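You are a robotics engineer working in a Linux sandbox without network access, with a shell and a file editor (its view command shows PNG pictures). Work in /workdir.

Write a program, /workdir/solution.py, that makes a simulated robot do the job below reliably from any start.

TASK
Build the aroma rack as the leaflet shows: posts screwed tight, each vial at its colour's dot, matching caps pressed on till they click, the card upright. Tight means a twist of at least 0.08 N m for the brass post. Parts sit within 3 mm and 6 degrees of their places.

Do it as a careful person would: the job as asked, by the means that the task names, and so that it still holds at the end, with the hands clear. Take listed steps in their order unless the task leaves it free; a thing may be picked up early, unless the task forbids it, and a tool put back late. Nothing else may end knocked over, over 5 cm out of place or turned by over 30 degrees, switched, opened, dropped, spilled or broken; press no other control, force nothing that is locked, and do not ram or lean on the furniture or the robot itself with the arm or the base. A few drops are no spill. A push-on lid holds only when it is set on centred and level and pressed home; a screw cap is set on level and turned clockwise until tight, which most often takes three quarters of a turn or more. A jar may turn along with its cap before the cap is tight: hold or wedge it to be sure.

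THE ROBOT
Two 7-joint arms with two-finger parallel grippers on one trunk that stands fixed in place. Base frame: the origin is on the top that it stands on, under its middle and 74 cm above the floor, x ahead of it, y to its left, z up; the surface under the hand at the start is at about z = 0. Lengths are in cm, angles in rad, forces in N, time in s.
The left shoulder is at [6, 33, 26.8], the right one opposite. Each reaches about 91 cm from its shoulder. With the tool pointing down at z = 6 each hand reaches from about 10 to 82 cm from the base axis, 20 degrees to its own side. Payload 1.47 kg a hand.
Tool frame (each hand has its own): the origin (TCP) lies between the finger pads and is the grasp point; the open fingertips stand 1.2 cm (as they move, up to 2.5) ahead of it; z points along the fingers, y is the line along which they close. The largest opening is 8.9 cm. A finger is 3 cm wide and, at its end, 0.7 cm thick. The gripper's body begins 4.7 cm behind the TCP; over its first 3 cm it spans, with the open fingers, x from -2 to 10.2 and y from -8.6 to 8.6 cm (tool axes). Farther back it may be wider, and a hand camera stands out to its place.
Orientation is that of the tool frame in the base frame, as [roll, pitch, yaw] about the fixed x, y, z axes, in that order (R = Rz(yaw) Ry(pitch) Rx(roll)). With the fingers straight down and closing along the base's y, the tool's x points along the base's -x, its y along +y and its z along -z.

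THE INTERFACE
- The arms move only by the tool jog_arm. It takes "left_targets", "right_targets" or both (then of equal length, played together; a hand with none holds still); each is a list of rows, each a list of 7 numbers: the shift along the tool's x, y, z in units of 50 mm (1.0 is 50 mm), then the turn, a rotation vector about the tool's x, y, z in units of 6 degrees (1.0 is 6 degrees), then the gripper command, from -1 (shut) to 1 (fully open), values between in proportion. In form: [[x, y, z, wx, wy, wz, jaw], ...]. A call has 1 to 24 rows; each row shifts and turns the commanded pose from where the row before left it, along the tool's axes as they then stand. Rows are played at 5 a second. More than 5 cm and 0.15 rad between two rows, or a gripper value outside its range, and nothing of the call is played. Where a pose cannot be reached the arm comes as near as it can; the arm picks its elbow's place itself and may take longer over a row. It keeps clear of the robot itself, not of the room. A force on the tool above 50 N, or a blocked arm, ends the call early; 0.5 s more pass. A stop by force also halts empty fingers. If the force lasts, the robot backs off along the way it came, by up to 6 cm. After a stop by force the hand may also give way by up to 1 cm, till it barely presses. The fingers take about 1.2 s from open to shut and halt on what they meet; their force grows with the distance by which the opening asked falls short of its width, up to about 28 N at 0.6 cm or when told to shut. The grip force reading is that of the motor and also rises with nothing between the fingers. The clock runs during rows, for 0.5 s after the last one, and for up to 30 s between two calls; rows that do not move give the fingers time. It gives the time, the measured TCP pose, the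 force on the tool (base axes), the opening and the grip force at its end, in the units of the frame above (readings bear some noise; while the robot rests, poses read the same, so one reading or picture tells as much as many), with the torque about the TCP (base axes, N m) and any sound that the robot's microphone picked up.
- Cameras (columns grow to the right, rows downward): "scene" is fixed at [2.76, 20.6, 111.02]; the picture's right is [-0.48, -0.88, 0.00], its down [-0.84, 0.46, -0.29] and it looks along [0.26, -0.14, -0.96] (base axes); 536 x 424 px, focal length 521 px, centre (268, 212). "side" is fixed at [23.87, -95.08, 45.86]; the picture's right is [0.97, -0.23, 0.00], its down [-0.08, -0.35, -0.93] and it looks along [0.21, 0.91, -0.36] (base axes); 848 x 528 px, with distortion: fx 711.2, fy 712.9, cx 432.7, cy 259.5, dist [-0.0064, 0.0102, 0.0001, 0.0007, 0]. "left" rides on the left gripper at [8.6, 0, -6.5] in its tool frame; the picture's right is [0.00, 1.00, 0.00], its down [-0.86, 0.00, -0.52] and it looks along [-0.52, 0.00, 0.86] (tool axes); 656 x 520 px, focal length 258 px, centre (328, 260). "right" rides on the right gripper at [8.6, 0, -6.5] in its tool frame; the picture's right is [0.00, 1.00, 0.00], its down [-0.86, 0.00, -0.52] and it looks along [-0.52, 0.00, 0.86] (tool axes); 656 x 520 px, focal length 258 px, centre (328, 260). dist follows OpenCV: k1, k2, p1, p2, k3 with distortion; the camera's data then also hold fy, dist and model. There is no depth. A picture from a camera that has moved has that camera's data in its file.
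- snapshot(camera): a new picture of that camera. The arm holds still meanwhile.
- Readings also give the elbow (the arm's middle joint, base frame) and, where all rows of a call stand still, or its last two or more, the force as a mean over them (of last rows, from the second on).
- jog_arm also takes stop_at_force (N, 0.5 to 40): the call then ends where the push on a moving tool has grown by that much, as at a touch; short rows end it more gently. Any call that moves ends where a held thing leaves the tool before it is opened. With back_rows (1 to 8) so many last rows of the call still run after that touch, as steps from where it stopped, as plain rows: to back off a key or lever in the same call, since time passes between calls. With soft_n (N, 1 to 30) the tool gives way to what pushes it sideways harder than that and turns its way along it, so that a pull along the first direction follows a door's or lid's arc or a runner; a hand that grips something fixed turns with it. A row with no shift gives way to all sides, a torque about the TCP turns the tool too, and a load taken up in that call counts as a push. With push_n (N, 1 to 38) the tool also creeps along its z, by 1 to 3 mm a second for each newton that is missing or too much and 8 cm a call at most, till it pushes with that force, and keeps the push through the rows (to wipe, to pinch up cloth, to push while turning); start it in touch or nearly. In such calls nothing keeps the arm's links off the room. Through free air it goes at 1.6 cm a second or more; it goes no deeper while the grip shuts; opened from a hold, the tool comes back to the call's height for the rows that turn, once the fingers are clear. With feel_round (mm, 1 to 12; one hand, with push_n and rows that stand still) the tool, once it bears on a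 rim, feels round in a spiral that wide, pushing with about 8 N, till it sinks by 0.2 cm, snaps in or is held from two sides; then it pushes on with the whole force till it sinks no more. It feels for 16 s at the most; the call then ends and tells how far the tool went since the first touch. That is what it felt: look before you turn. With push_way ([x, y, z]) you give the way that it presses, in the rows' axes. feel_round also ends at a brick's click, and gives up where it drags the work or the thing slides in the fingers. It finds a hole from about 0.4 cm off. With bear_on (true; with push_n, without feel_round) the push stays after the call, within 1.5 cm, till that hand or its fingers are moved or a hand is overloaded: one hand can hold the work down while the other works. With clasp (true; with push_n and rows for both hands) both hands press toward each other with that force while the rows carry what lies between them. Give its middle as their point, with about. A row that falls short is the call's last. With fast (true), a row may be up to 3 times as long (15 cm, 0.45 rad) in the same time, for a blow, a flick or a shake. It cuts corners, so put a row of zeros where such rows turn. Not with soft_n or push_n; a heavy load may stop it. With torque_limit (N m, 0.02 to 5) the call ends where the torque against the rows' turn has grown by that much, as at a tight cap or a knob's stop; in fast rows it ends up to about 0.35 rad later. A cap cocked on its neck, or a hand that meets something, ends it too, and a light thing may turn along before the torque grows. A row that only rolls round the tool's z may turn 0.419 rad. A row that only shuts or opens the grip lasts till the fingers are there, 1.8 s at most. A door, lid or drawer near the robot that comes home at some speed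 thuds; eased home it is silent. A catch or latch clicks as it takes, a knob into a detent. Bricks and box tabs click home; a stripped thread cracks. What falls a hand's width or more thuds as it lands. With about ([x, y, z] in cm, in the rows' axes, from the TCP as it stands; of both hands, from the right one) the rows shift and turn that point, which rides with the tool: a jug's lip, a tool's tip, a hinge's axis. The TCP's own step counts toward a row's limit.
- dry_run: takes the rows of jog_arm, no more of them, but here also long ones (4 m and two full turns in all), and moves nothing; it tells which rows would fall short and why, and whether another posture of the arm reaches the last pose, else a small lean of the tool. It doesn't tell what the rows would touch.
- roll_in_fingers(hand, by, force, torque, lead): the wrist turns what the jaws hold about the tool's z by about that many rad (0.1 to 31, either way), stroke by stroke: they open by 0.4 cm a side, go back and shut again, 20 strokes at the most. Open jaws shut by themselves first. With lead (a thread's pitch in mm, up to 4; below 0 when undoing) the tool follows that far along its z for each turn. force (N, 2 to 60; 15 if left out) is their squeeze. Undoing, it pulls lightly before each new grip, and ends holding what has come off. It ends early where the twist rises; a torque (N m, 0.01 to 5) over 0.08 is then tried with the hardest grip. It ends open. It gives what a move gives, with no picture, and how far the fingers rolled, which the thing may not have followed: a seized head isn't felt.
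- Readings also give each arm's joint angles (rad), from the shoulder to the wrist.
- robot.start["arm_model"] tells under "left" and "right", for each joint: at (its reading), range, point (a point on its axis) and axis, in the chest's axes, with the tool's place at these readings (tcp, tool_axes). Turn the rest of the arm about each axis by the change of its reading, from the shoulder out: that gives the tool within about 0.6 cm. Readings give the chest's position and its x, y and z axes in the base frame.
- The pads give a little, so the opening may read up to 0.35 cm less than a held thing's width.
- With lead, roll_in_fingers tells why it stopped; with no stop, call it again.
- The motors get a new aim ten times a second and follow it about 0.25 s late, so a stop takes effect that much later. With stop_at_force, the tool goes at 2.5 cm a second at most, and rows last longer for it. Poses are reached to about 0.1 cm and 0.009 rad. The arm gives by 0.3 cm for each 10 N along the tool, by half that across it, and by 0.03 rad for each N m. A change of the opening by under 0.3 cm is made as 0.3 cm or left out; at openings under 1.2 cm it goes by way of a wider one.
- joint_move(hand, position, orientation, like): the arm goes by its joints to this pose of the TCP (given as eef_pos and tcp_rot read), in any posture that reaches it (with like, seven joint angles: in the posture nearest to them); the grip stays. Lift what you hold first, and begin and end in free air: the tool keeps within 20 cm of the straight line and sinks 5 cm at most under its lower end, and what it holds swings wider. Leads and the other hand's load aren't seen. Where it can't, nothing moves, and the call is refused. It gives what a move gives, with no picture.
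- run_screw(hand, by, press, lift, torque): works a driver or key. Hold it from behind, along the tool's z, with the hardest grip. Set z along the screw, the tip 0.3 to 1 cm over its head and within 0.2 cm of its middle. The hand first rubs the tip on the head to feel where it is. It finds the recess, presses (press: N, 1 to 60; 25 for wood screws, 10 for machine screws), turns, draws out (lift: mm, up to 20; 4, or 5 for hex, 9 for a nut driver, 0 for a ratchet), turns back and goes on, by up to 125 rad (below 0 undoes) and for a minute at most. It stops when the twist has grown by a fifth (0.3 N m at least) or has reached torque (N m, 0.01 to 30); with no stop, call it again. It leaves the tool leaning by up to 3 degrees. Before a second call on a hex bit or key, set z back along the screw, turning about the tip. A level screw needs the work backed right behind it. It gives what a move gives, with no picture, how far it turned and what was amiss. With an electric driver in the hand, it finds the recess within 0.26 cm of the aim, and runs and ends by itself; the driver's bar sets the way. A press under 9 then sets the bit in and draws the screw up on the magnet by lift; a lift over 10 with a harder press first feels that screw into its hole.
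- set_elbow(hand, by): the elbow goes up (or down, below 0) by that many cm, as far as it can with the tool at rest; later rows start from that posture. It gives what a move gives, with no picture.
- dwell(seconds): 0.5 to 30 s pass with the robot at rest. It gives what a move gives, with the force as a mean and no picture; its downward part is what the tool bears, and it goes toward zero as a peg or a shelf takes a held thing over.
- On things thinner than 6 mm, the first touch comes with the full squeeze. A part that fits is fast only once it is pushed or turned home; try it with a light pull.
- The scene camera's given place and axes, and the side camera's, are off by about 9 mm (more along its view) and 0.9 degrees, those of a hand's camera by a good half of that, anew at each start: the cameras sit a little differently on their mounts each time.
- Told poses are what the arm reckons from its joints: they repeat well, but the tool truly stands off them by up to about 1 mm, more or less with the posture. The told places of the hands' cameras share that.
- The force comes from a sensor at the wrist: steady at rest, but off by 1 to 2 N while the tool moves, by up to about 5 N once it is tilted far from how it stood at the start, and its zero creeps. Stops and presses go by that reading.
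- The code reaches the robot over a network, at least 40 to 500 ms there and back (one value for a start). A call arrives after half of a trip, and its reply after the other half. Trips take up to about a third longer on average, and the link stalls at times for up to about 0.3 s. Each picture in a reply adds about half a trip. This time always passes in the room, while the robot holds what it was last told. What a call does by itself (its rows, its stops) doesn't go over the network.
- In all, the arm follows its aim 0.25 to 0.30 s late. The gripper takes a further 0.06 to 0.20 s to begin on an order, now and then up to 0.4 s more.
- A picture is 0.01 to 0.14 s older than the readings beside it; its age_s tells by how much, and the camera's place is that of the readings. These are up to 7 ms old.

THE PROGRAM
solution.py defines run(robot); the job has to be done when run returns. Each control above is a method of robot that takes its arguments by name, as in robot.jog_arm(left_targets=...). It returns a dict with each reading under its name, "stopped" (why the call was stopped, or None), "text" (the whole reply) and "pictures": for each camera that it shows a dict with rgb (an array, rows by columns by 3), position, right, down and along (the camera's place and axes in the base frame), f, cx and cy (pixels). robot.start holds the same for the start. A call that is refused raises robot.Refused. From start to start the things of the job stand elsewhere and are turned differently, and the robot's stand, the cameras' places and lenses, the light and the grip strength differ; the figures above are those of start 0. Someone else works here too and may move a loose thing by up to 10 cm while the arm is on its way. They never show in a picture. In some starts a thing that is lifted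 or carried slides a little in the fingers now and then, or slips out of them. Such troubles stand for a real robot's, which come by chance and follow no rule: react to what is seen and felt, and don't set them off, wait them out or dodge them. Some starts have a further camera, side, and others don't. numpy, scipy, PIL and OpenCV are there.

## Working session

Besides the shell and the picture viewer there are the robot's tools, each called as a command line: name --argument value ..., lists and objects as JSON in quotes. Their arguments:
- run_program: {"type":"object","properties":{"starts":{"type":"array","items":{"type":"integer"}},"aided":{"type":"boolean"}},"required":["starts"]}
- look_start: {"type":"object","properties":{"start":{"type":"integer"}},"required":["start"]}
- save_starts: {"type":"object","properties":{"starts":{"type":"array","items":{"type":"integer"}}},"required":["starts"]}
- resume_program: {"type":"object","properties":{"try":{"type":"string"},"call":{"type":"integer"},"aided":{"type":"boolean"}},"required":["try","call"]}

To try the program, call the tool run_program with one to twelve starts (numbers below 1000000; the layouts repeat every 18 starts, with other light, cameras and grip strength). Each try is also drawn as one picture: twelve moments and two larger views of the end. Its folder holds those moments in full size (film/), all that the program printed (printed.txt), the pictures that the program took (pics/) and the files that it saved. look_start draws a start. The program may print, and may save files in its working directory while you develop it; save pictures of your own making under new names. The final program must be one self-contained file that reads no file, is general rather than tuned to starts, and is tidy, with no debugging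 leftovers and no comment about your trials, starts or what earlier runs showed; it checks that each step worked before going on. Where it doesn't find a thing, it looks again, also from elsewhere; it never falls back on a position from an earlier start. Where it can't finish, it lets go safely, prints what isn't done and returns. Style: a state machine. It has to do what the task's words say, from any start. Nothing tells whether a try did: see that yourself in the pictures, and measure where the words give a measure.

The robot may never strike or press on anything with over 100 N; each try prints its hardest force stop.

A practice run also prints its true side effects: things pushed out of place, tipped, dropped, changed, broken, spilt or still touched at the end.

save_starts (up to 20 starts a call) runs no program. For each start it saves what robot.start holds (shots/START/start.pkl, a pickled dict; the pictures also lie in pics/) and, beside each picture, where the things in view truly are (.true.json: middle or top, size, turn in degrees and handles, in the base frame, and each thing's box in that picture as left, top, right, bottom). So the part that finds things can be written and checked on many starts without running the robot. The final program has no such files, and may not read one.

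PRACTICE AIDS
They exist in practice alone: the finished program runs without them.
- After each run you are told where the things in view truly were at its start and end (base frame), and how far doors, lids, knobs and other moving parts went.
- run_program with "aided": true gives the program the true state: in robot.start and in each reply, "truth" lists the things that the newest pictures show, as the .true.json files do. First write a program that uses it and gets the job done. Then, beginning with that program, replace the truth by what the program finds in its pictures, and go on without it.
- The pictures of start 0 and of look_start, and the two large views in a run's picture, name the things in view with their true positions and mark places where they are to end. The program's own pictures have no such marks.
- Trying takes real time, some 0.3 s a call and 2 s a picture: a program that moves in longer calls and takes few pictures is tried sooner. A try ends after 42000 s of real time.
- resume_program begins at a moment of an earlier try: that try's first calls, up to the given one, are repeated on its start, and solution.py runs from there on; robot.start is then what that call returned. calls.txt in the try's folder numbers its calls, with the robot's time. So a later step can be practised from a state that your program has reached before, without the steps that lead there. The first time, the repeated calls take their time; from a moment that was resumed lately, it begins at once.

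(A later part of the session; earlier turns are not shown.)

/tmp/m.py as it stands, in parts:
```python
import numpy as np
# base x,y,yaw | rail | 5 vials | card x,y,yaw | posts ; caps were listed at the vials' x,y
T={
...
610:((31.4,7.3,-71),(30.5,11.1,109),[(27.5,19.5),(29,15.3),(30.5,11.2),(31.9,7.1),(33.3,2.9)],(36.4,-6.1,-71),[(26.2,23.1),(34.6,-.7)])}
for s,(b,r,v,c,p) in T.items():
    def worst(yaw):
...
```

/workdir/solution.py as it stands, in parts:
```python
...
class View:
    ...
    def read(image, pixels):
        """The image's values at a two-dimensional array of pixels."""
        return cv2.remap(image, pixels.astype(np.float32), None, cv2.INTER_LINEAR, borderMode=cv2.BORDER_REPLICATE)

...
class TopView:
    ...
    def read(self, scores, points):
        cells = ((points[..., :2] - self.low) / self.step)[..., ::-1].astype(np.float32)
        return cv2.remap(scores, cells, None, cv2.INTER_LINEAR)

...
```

View /workdir/v/a.png

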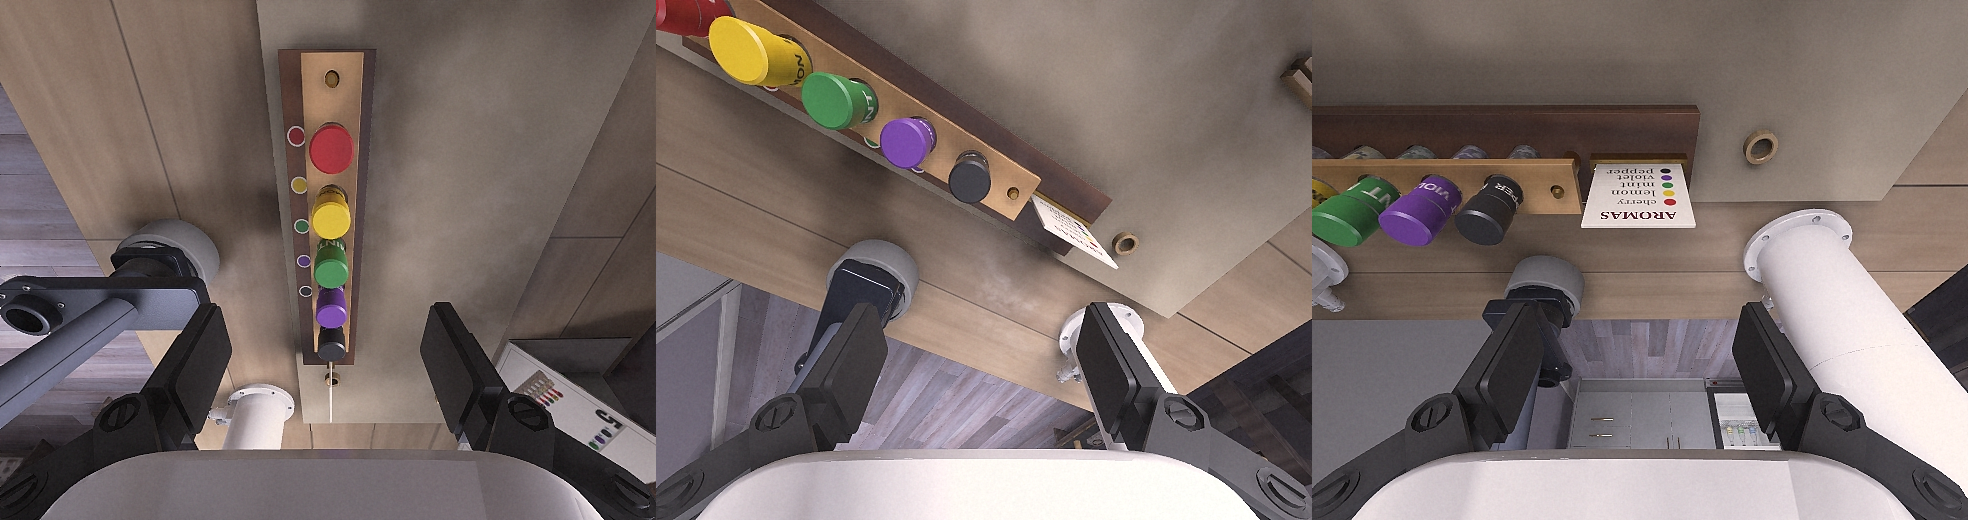

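run_program --starts '[611,612,613,614,615,616,617,618]'

```text
start 611: the program ran to its end; ended at 1252 s after 532 calls; force stops 0; side effects: none; picture: runs/087_start611/film.png
truly, at the start (base frame, cm): aroma rack base middle [20.4, 2.2, 2.6], turned -90.0 degrees; holed rail middle [44.2, 1.6, 1.4], turned -39.0 degrees; cherry vial middle [28.2, 27.2, 5.8], turned -90.0 degrees; lemon vial middle [25.2, 34.2, 5.8], turned -90.0 degrees; mint vial middle [35.2, 27.2, 5.8], turned -90.0 degrees; violet vial middle [18.2, 34.2, 5.8], turned -90.0 degrees; pepper vial middle [32.2, 34.2, 5.8], turned -90.0 degrees; key card middle [40.2, -25.8, 5.4], turned -90.0 degrees; brass post middle [12.5, 24.3, 1.1], turned -81.0 degrees; brass post middle [16.6, -22.5, 1.7], turned 164.0 degrees; red vial cap middle [24.0, -34.4, 1.8], turned -35.0 degrees; yellow vial cap middle [28.6, -26.0, 1.8], turned -164.0 degrees; green vial cap middle [30.4, -31.5, 1.8], turned 13.0 degrees; purple vial cap middle [34.2, -27.1, 1.8], turned 90.0 degrees; black vial cap middle [17.7, -31.1, 1.8], turned 38.0 degrees; beige work board middle [30.7, 2.2, 1.6], turned -90.0 degrees
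truly, at the end (base frame, cm): aroma rack base middle [20.5, 2.2, 2.6], turned -90.0 degrees; holed rail middle [20.9, 6.3, 7.8], turned -90.0 degrees; cherry vial middle [20.8, 15.1, 7.0], turned 150.0 degrees; lemon vial middle [20.9, 10.6, 7.0], turned -136.0 degrees; mint vial middle [20.8, 6.2, 7.0], turned -60.0 degrees; violet vial middle [20.8, 1.9, 7.0], turned -31.0 degrees; pepper vial middle [20.8, -2.5, 7.0], turned 58.0 degrees; key card middle [20.7, -12.1, 7.6], turned -90.0 degrees; brass post middle [20.8, 18.8, 5.9], turned 28.0 degrees; brass post middle [20.7, -6.4, 5.9], turned 125.0 degrees; red vial cap middle [20.8, 15.1, 11.6], turned 160.0 degrees; yellow vial cap middle [20.9, 10.6, 11.6], turned -105.0 degrees; green vial cap middle [20.8, 6.2, 11.6], turned -47.0 degrees; purple vial cap middle [20.8, 1.9, 11.6], turned -76.0 degrees; black vial cap middle [20.8, -2.5, 11.6], turned -23.0 degrees
The aroma rack is built.

start 612: the program ran to its end; ended at 1177 s after 524 calls; force stops 0; side effects: none; picture: runs/087_start612/film.png
truly, at the start (base frame, cm): aroma rack base middle [22.7, 6.3, 2.6], turned 86.0 degrees; holed rail middle [43.6, 14.7, 1.4], turned 56.0 degrees; cherry vial middle [32.0, 32.9, 5.8], turned -91.0 degrees; lemon vial middle [29.2, 39.9, 5.8], turned -91.0 degrees; mint vial middle [39.0, 32.7, 5.8], turned -91.0 degrees; violet vial middle [22.2, 40.1, 5.8], turned -91.0 degrees; pepper vial middle [36.2, 39.8, 5.8], turned -91.0 degrees; key card middle [43.0, -20.3, 5.4], turned -91.0 degrees; brass post middle [19.1, 32.6, 1.7], turned 119.0 degrees; brass post middle [23.6, -17.0, 3.7], turned -91.0 degrees; red vial cap middle [26.2, -29.2, 1.8], turned 84.0 degrees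; yellow vial cap middle [31.0, -19.2, 1.8], turned 133.0 degrees; green vial cap middle [35.4, -26.7, 1.8], turned -6.0 degrees; purple vial cap middle [40.0, -14.9, 1.8], turned 88.0 degrees; black vial cap middle [23.0, -22.4, 1.8], turned 154.0 degrees; beige work board middle [34.1, 7.8, 1.6], turned -91.0 degrees
truly, at the end (base frame, cm): aroma rack base middle [22.8, 8.8, 2.6], turned 89.0 degrees; holed rail middle [22.5, 4.7, 7.8], turned 89.0 degrees; cherry vial middle [22.2, -3.9, 7.0], turned 147.0 degrees; lemon vial middle [22.4, 0.4, 7.0], turned 72.0 degrees; mint vial middle [22.4, 4.8, 7.0], turned 87.0 degrees; violet vial middle [22.5, 9.2, 7.0], turned -123.0 degrees; pepper vial middle [22.7, 13.5, 7.0], turned -79.0 degrees; key card middle [22.8, 23.2, 7.6], turned 89.0 degrees; brass post middle [22.1, -7.8, 5.9], turned -8.0 degrees; brass post middle [22.7, 17.4, 5.9], turned -164.0 degrees; red vial cap middle [22.2, -3.9, 11.6], turned -23.0 degrees; yellow vial cap middle [22.4, 0.4, 11.6], turned -168.0 degrees; green vial cap middle [22.4, 4.8, 11.6], turned -22.0 degrees; purple vial cap middle [22.5, 9.2, 11.6], turned 12.0 degrees; black vial cap middle [22.7, 13.5, 11.6], turned -147.0 degrees
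The aroma rack is built.

start 613: the program ran to its end; ended at 1486 s after 630 calls; force stops 0; side effects: none; picture: runs/087_start613/film.png
truly, at the start (base frame, cm): aroma rack base middle [15.1, 0.4, 2.6], turned 98.0 degrees; holed rail middle [44.7, 11.6, 1.4], turned -44.0 degrees; cherry vial middle [27.1, 26.3, 5.8], turned -91.0 degrees; lemon vial middle [24.2, 33.4, 5.8], turned -91.0 degrees; mint vial middle [34.1, 26.3, 5.8], turned -91.0 degrees; violet vial middle [17.2, 33.4, 5.8], turned -91.0 degrees; pepper vial middle [31.2, 33.3, 5.8], turned -91.0 degrees; key card middle [38.5, -26.8, 5.4], turned -91.0 degrees; brass post middle [9.7, 24.0, 0.8], turned 116.0 degrees; brass post middle [9.0, -21.3, 0.8], turned -86.0 degrees; red vial cap middle [22.9, -32.0, 1.8], turned 49.0 degrees; yellow vial cap middle [26.6, -23.7, 1.8], turned -91.0 degrees; green vial cap middle [30.5, -30.7, 1.8], turned -91.0 degrees; purple vial cap middle [33.1, -23.7, 1.8], turned -91.0 degrees; black vial cap middle [17.5, -35.0, 1.8], turned 111.0 degrees; beige work board middle [29.3, 1.3, 1.6], turned -91.0 degrees
truly, at the end (base frame, cm): aroma rack base middle [28.2, 1.2, 2.6], turned 99.0 degrees; holed rail middle [28.6, -2.9, 7.8], turned -81.0 degrees; cherry vial middle [30.1, -11.5, 7.0], turned -50.0 degrees; lemon vial middle [29.3, -7.2, 7.0], turned 143.0 degrees; mint vial middle [28.6, -2.8, 7.0], turned -142.0 degrees; violet vial middle [27.8, 1.5, 7.0], turned -173.0 degrees; pepper vial middle [27.2, 5.8, 7.0], turned 113.0 degrees; key card middle [25.7, 15.2, 7.6], turned 99.0 degrees; brass post middle [30.6, -15.2, 5.9], turned 164.0 degrees; brass post middle [26.5, 9.6, 5.9], turned -141.0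 degrees; red vial cap middle [30.1, -11.5, 11.6], turned 59.0 degrees; yellow vial cap middle [29.3, -7.2, 11.6], turned 143.0 degrees; green vial cap middle [28.6, -2.8, 11.6], turned -82.0 degrees; purple vial cap middle [27.8, 1.5, 11.6], turned 84.0 degrees; black vial cap middle [27.2, 5.8, 11.6], turned 59.0 degrees
The aroma rack is built.

start 614: the program ran to its end; ended at 1262 s after 556 calls; force stops 0; side effects: none; picture: runs/087_start614/film.png
truly, at the start (base frame, cm): aroma rack base middle [20.4, 2.2, 2.6], turned -90.0 degrees; holed rail middle [42.2, -9.0, 1.4], turned 178.0 degrees; cherry vial middle [28.2, 27.2, 5.8], turned -90.0 degrees; lemon vial middle [25.2, 34.2, 5.8], turned -90.0 degrees; mint vial middle [35.2, 27.2, 5.8], turned -90.0 degrees; violet vial middle [18.2, 34.2, 5.8], turned -90.0 degrees; pepper vial middle [32.2, 34.2, 5.8], turned -90.0 degrees; key card middle [40.2, -25.8, 5.4], turned -90.0 degrees; brass post middle [12.4, 23.0, 0.8], turned -87.0 degrees; brass post middle [16.3, -24.1, 1.7], turned -144.0 degrees; red vial cap middle [25.2, -29.8, 1.8], turned -90.0 degrees; yellow vial cap middle [27.6, -24.3, 1.8], turned 103.0 degrees; green vial cap middle [37.0, -27.5, 1.8], turned -33.0 degrees; purple vial cap middle [34.7, -22.8, 1.8], turned -90.0 degrees; black vial cap middle [23.3, -34.0, 1.8], turned 88.0 degrees; beige work board middle [30.7, 2.2, 1.6], turned -90.0 degrees
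truly, at the end (base frame, cm): aroma rack base middle [20.6, 2.6, 2.6], turned -90.0 degrees; holed rail middle [21.0, 6.6, 7.8], turned -90.0 degrees; cherry vial middle [21.0, 15.4, 7.0], turned -178.0 degrees; lemon vial middle [21.0, 11.0, 7.0], turned -177.0 degrees; mint vial middle [20.9, 6.7, 7.0], turned -91.0 degrees; violet vial middle [20.9, 2.3, 7.0], turned -14.0 degrees; pepper vial middle [21.0, -2.2, 7.0], turned 0.0 degrees; key card middle [20.9, -11.7, 7.6], turned -90.0 degrees; brass post middle [21.0, -6.0, 5.9], turned -27.0 degrees; brass post middle [20.9, 19.2, 5.9], turned 176.0 degrees; red vial cap middle [21.0, 15.4, 11.6], turned -162.0 degrees; yellow vial cap middle [21.0, 11.0, 11.6], turned 152.0 degrees; green vial cap middle [20.9, 6.7, 11.6], turned 87.0 degrees; purple vial cap middle [20.9, 2.3, 11.6], turned -120.0 degrees; black vial cap middle [21.0, -2.2, 11.6], turned 119.0 degrees
The aroma rack is built.

start 615: the program ran to its end; ended at 1519 s after 771 calls; force stops 0; side effects: none; picture: runs/087_start615/film.png
truly, at the start (base frame, cm): aroma rack base middle [20.4, 2.2, 2.6], turned -90.0 degrees; holed rail middle [33.0, -1.2, 1.4], turned 85.0 degrees; cherry vial middle [28.2, 27.2, 5.8], turned -90.0 degrees; lemon vial middle [25.2, 34.2, 5.8], turned -90.0 degrees; mint vial middle [35.2, 27.2, 5.8], turned -90.0 degrees; violet vial middle [18.2, 34.2, 5.8], turned -90.0 degrees; pepper vial middle [32.2, 34.2, 5.8], turned -90.0 degrees; key card middle [40.2, -25.8, 5.4], turned -90.0 degrees; brass post middle [12.8, 24.7, 1.1], turned -145.0 degrees; brass post middle [21.3, -19.5, 1.7], turned 150.0 degrees; red vial cap middle [25.2, -29.8, 1.8], turned -90.0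 degrees; yellow vial cap middle [26.1, -21.6, 1.8], turned -93.0 degrees; green vial cap middle [30.4, -33.8, 1.8], turned 11.0 degrees; purple vial cap middle [32.6, -26.1, 1.8], turned -67.0 degrees; black vial cap middle [18.2, -29.8, 1.8], turned -90.0 degrees; beige work board middle [30.7, 2.2, 1.6], turned -90.0 degrees
truly, at the end (base frame, cm): aroma rack base middle [22.8, 4.0, 2.6], turned -90.0 degrees; holed rail middle [23.2, 8.1, 7.8], turned 90.0 degrees; cherry vial middle [23.3, 16.8, 7.0], turned 17.0 degrees; lemon vial middle [23.3, 12.4, 7.0], turned -31.0 degrees; mint vial middle [23.2, 8.0, 7.0], turned 75.0 degrees; violet vial middle [23.2, 3.6, 7.0], turned -30.0 degrees; pepper vial middle [23.2, -0.7, 7.0], turned -57.0 degrees; key card middle [23.1, -10.3, 7.6], turned -91.0 degrees; brass post middle [23.3, 20.6, 5.9], turned -146.0 degrees; brass post middle [23.1, -4.6, 5.9], turned 48.0 degrees; red vial cap middle [23.3, 16.8, 11.6], turned 75.0 degrees; yellow vial cap middle [23.3, 12.4, 11.6], turned 175.0 degrees; green vial cap middle [23.2, 8.0, 11.6], turned 40.0 degrees; purple vial cap middle [23.2, 3.6, 11.6], turned 113.0 degrees; black vial cap middle [23.2, -0.7, 11.6], turned -137.0 degrees
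The aroma rack is built.

start 616: the program ran to its end; ended at 1277 s after 544 calls; force stops 0; side effects: none; picture: runs/087_start616/film.png
truly, at the start (base frame, cm): aroma rack base middle [18.9, -3.2, 2.6], turned -89.0 degrees; holed rail middle [35.4, 5.8, 1.4], turned -107.0 degrees; cherry vial middle [31.8, 22.6, 5.8], turned -89.0 degrees; lemon vial middle [28.7, 29.6, 5.8], turned -89.0 degrees; mint vial middle [38.8, 22.8, 5.8], turned -89.0 degrees; violet vial middle [21.7, 29.4, 5.8], turned -89.0 degrees; pepper vial middle [35.7, 29.7, 5.8], turned -89.0 degrees; key card middle [44.8, -30.1, 5.4], turned -89.0 degrees; brass post middle [19.8, 19.3, 1.7], turned -130.0 degrees; brass post middle [23.2, -29.2, 1.7], turned -53.0 degrees; red vial cap middle [28.9, -37.9, 1.8], turned 83.0 degrees; yellow vial cap middle [31.9, -20.6, 1.8], turned -105.0 degrees; green vial cap middle [41.4, -33.5, 1.8], turned -13.0 degrees; purple vial cap middle [39.3, -27.2, 1.8], turned -89.0 degrees; black vial cap middle [22.9, -34.5, 1.8], turned -89.0 degrees; beige work board middle [34.8, -2.3, 1.6], turned -89.0 degrees
truly, at the end (base frame, cm): aroma rack base middle [23.6, -2.4, 2.6], turned -90.0 degrees; holed rail middle [23.9, 1.5, 7.8], turned 90.0 degrees; cherry vial middle [23.9, 10.5, 7.0], turned -88.0 degrees; lemon vial middle [23.8, 6.0, 7.0], turned 150.0 degrees; mint vial middle [23.9, 1.7, 7.0], turned -104.0 degrees; violet vial middle [23.9, -2.8, 7.0], turned 31.0 degrees; pepper vial middle [23.9, -7.2, 7.0], turned -117.0 degrees; key card middle [23.9, -16.7, 7.6], turned -89.0 degrees; brass post middle [23.9, -11.0, 5.9], turned 99.0 degrees; brass post middle [23.8, 14.2, 5.9], turned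 -105.0 degrees; red vial cap middle [23.9, 10.5, 11.6], turned 23.0 degrees; yellow vial cap middle [23.8, 6.0, 11.6], turned -135.0 degrees; green vial cap middle [23.9, 1.7, 11.6], turned 106.0 degrees; purple vial cap middle [23.9, -2.8, 11.6], turned 122.0 degrees; black vial cap middle [23.9, -7.2, 11.6], turned 1.0 degrees
The aroma rack is built.

start 617: the program ran to its end; ended at 1286 s after 616 calls; force stops 0; side effects: none; picture: runs/087_start617/film.png
truly, at the start (base frame, cm): aroma rack base middle [20.4, -7.8, 2.6], turned -90.0 degrees; holed rail middle [41.1, 2.6, 1.4], turned 139.0 degrees; cherry vial middle [28.2, 17.2, 5.8], turned -90.0 degrees; lemon vial middle [25.2, 24.2, 5.8], turned -90.0 degrees; mint vial middle [35.2, 17.2, 5.8], turned -90.0 degrees; violet vial middle [18.2, 24.2, 5.8], turned -90.0 degrees; pepper vial middle [32.2, 24.2, 5.8], turned -90.0 degrees; key card middle [40.2, -35.8, 5.4], turned -90.0 degrees; brass post middle [10.9, 14.3, 0.8], turned 102.0 degrees; brass post middle [21.2, -35.9, 1.7], turned -32.0 degrees; red vial cap middle [25.3, -44.1, 1.8], turned -147.0 degrees; yellow vial cap middle [27.4, -34.1, 1.8], turned 100.0 degrees; green vial cap middle [36.4, -39.8, 1.8], turned -91.0 degrees; purple vial cap middle [36.5, -34.6, 1.8], turned 64.0 degrees; black vial cap middle [18.2, -39.8, 1.8], turned -90.0 degrees; beige work board middle [30.7, -7.8, 1.6], turned -90.0 degrees
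truly, at the end (base frame, cm): aroma rack base middle [20.4, -7.7, 2.6], turned -90.0 degrees; holed rail middle [20.8, -3.6, 7.8], turned 90.0 degrees; cherry vial middle [20.7, 5.2, 7.0], turned 92.0 degrees; lemon vial middle [20.7, 0.7, 7.0], turned 44.0 degrees; mint vial middle [20.7, -3.7, 7.0], turned 47.0 degrees; violet vial middle [20.8, -8.0, 7.0], turned 135.0 degrees; pepper vial middle [20.8, -12.4, 7.0], turned 120.0 degrees; key card middle [20.6, -22.0, 7.6], turned -90.0 degrees; brass post middle [20.7, -16.3, 5.9], turned 115.0 degrees; brass post middle [20.7, 8.9, 5.9], turned -176.0 degrees; red vial cap middle [20.7, 5.2, 11.6], turned 153.0 degrees; yellow vial cap middle [20.7, 0.7, 11.6], turned -110.0 degrees; green vial cap middle [20.7, -3.7, 11.6], turned 29.0 degrees; purple vial cap middle [20.8, -8.0, 11.6], turned -176.0 degrees; black vial cap middle [20.8, -12.4, 11.6], turned 0.0 degrees
The aroma rack is built.

start 618: the program ran to its end; ended at 1135 s after 523 calls; force stops 0; side effects: none; picture: runs/087_start618/film.png
truly, at the start (base frame, cm): aroma rack base middle [12.0, -1.0, 2.4], turned -92.0 degrees; holed rail middle [45.8, -5.1, 1.3], turned -160.0 degrees; cherry vial middle [26.8, 18.1, 5.8], turned -89.0 degrees; lemon vial middle [23.6, 25.1, 5.8], turned -89.0 degrees; mint vial middle [33.8, 18.2, 5.8], turned -89.0 degrees; violet vial middle [16.6, 25.0, 5.8], turned -89.0 degrees; pepper vial middle [30.6, 25.2, 5.8], turned -89.0 degrees; key card middle [39.7, -34.7, 5.4], turned -89.0 degrees; brass post middle [19.3, 18.0, 3.7], turned -89.0 degrees; brass post middle [22.6, -33.9, 1.7], turned 136.0 degrees; red vial cap middle [25.2, -43.6, 1.8], turned -53.0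 degrees; yellow vial cap middle [26.1, -25.9, 1.8], turned 0.0 degrees; green vial cap middle [33.6, -41.7, 1.8], turned 127.0 degrees; purple vial cap middle [34.1, -31.8, 1.8], turned -89.0 degrees; black vial cap middle [-5.0, -32.4, 0.9], turned -50.0 degrees; beige work board middle [29.7, -6.8, 1.6], turned -89.0 degrees
truly, at the end (base frame, cm): aroma rack base middle [25.6, -4.8, 2.6], turned -109.0 degrees; holed rail middle [27.3, -1.1, 7.8], turned -109.0 degrees; cherry vial middle [30.1, 7.2, 7.0], turned 102.0 degrees; lemon vial middle [28.6, 3.0, 7.0], turned 147.0 degrees; mint vial middle [27.2, -1.1, 7.0], turned 43.0 degrees; violet vial middle [25.8, -5.3, 7.0], turned -4.0 degrees; pepper vial middle [24.4, -9.4, 7.0], turned -60.0 degrees; key card middle [21.3, -18.5, 7.6], turned -109.0 degrees; brass post middle [23.1, -13.1, 5.9], turned 157.0 degrees; brass post middle [31.3, 10.8, 5.9], turned -100.0 degrees; red vial cap middle [30.1, 7.2, 11.6], turned 49.0 degrees; yellow vial cap middle [28.6, 3.0, 11.6], turned -94.0 degrees; green vial cap middle [27.2, -1.1, 11.6], turned 123.0 degrees; purple vial cap middle [25.8, -5.3, 11.6], turned 145.0 degrees; black vial cap middle [24.4, -9.4, 11.6], turned 171.0 degrees
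The aroma rack is built.
```

```bash
cd /workdir && md5sum solution.py data/final_086.py && grep -n "^TIGHT\|TIGHT,.*=\|, TIGHT.* =" solution.py
```

```text
f32b653b3179b1c8a80b2de89b1f29d5  solution.py
f32b653b3179b1c8a80b2de89b1f29d5  data/final_086.py
2589:TIGHT, THREAD, PRESSES = 0.12, 1.0, (24, 33, 40)
2680:            reply = body.call("roll_in_fingers", hand=hand, by=20.0, force=15, torque=TIGHT, lead=THREAD)
```

```bash
cd /workdir && md5sum solution.py data/final_086.py runs/087_start618/solution.py && python - <<'E'
s=open('/tmp/m.py').read()
new='''T={
611:((20.5,2.2,-90),(20.9,6.3,-90),[(20.8,15.1),(20.9,10.6),(20.8,6.2),(20.8,1.9),(20.8,-2.5)],(20.7,-12.1,-90),[(20.8,18.8),(20.7,-6.4)]),
612:((22.8,8.8,89),(22.5,4.7,89),[(22.2,-3.9),(22.4,.4),(22.4,4.8),(22.5,9.2),(22.7,13.5)],(22.8,23.2,89),[(22.1,-7.8),(22.7,17.4)]),
613:((28.2,1.2,99),(28.6,-2.9,-81),[(30.1,-11.5),(29.3,-7.2),(28.6,-2.8),(27.8,1.5),(27.2,5.8)],(25.7,15.2,99),[(30.6,-15.2),(26.5,9.6)]),
614:((20.6,2.6,-90),(21,6.6,-90),[(21,15.4),(21,11),(20.9,6.7),(20.9,2.3),(21,-2.2)],(20.9,-11.7,-90),[(21,-6),(20.9,19.2)]),
615:((22.8,4,-90),(23.2,8.1,90),[(23.3,16.8),(23.3,12.4),(23.2,8),(23.2,3.6),(23.2,-.7)],(23.1,-10.3,-91),[(23.3,20.6),(23.1,-4.6)]),
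616:((23.6,-2.4,-90),(23.9,1.5,90),[(23.9,10.5),(23.8,6),(23.9,1.7),(23.9,-2.8),(23.9,-7.2)],(23.9,-16.7,-89),[(23.9,-11),(23.8,14.2)]),
617:((20.4,-7.7,-90),(20.8,-3.6,90),[(20.7,5.2),(20.7,.7),(20.7,-3.7),(20.8,-8),(20.8,-12.4)],(20.6,-22,-90),[(20.7,-16.3),(20.7,8.9)]),
618:((25.6,-4.8,-109),(27.3,-1.1,-109),[(30.1,7.2),(28.6,3),(27.2,-1.1),(25.8,-5.3),(24.4,-9.4)],(21.3,-18.5,-109),[(23.1,-13.1),(31.3,10.8)])}
'''
exec('import numpy as np\n'+new+s[s.index('for s,(b,r'):])
E
```

```text
f32b653b3179b1c8a80b2de89b1f29d5  solution.py
f32b653b3179b1c8a80b2de89b1f29d5  data/final_086.py
f32b653b3179b1c8a80b2de89b1f29d5  runs/087_start618/solution.py
611 worst mm 1.3 rail deg 0 card deg 0
612 worst mm 1.4 rail deg 0 card deg 0
613 worst mm 1.7 rail deg 0 card deg 0
614 worst mm 1.0 rail deg 0 card deg 0
615 worst mm 1.6 rail deg 0 card deg -1
616 worst mm 1.0 rail deg 0 card deg 1
617 worst mm 1.4 rail deg 0 card deg 0
618 worst mm 1.2 rail deg 0 card deg 0
```

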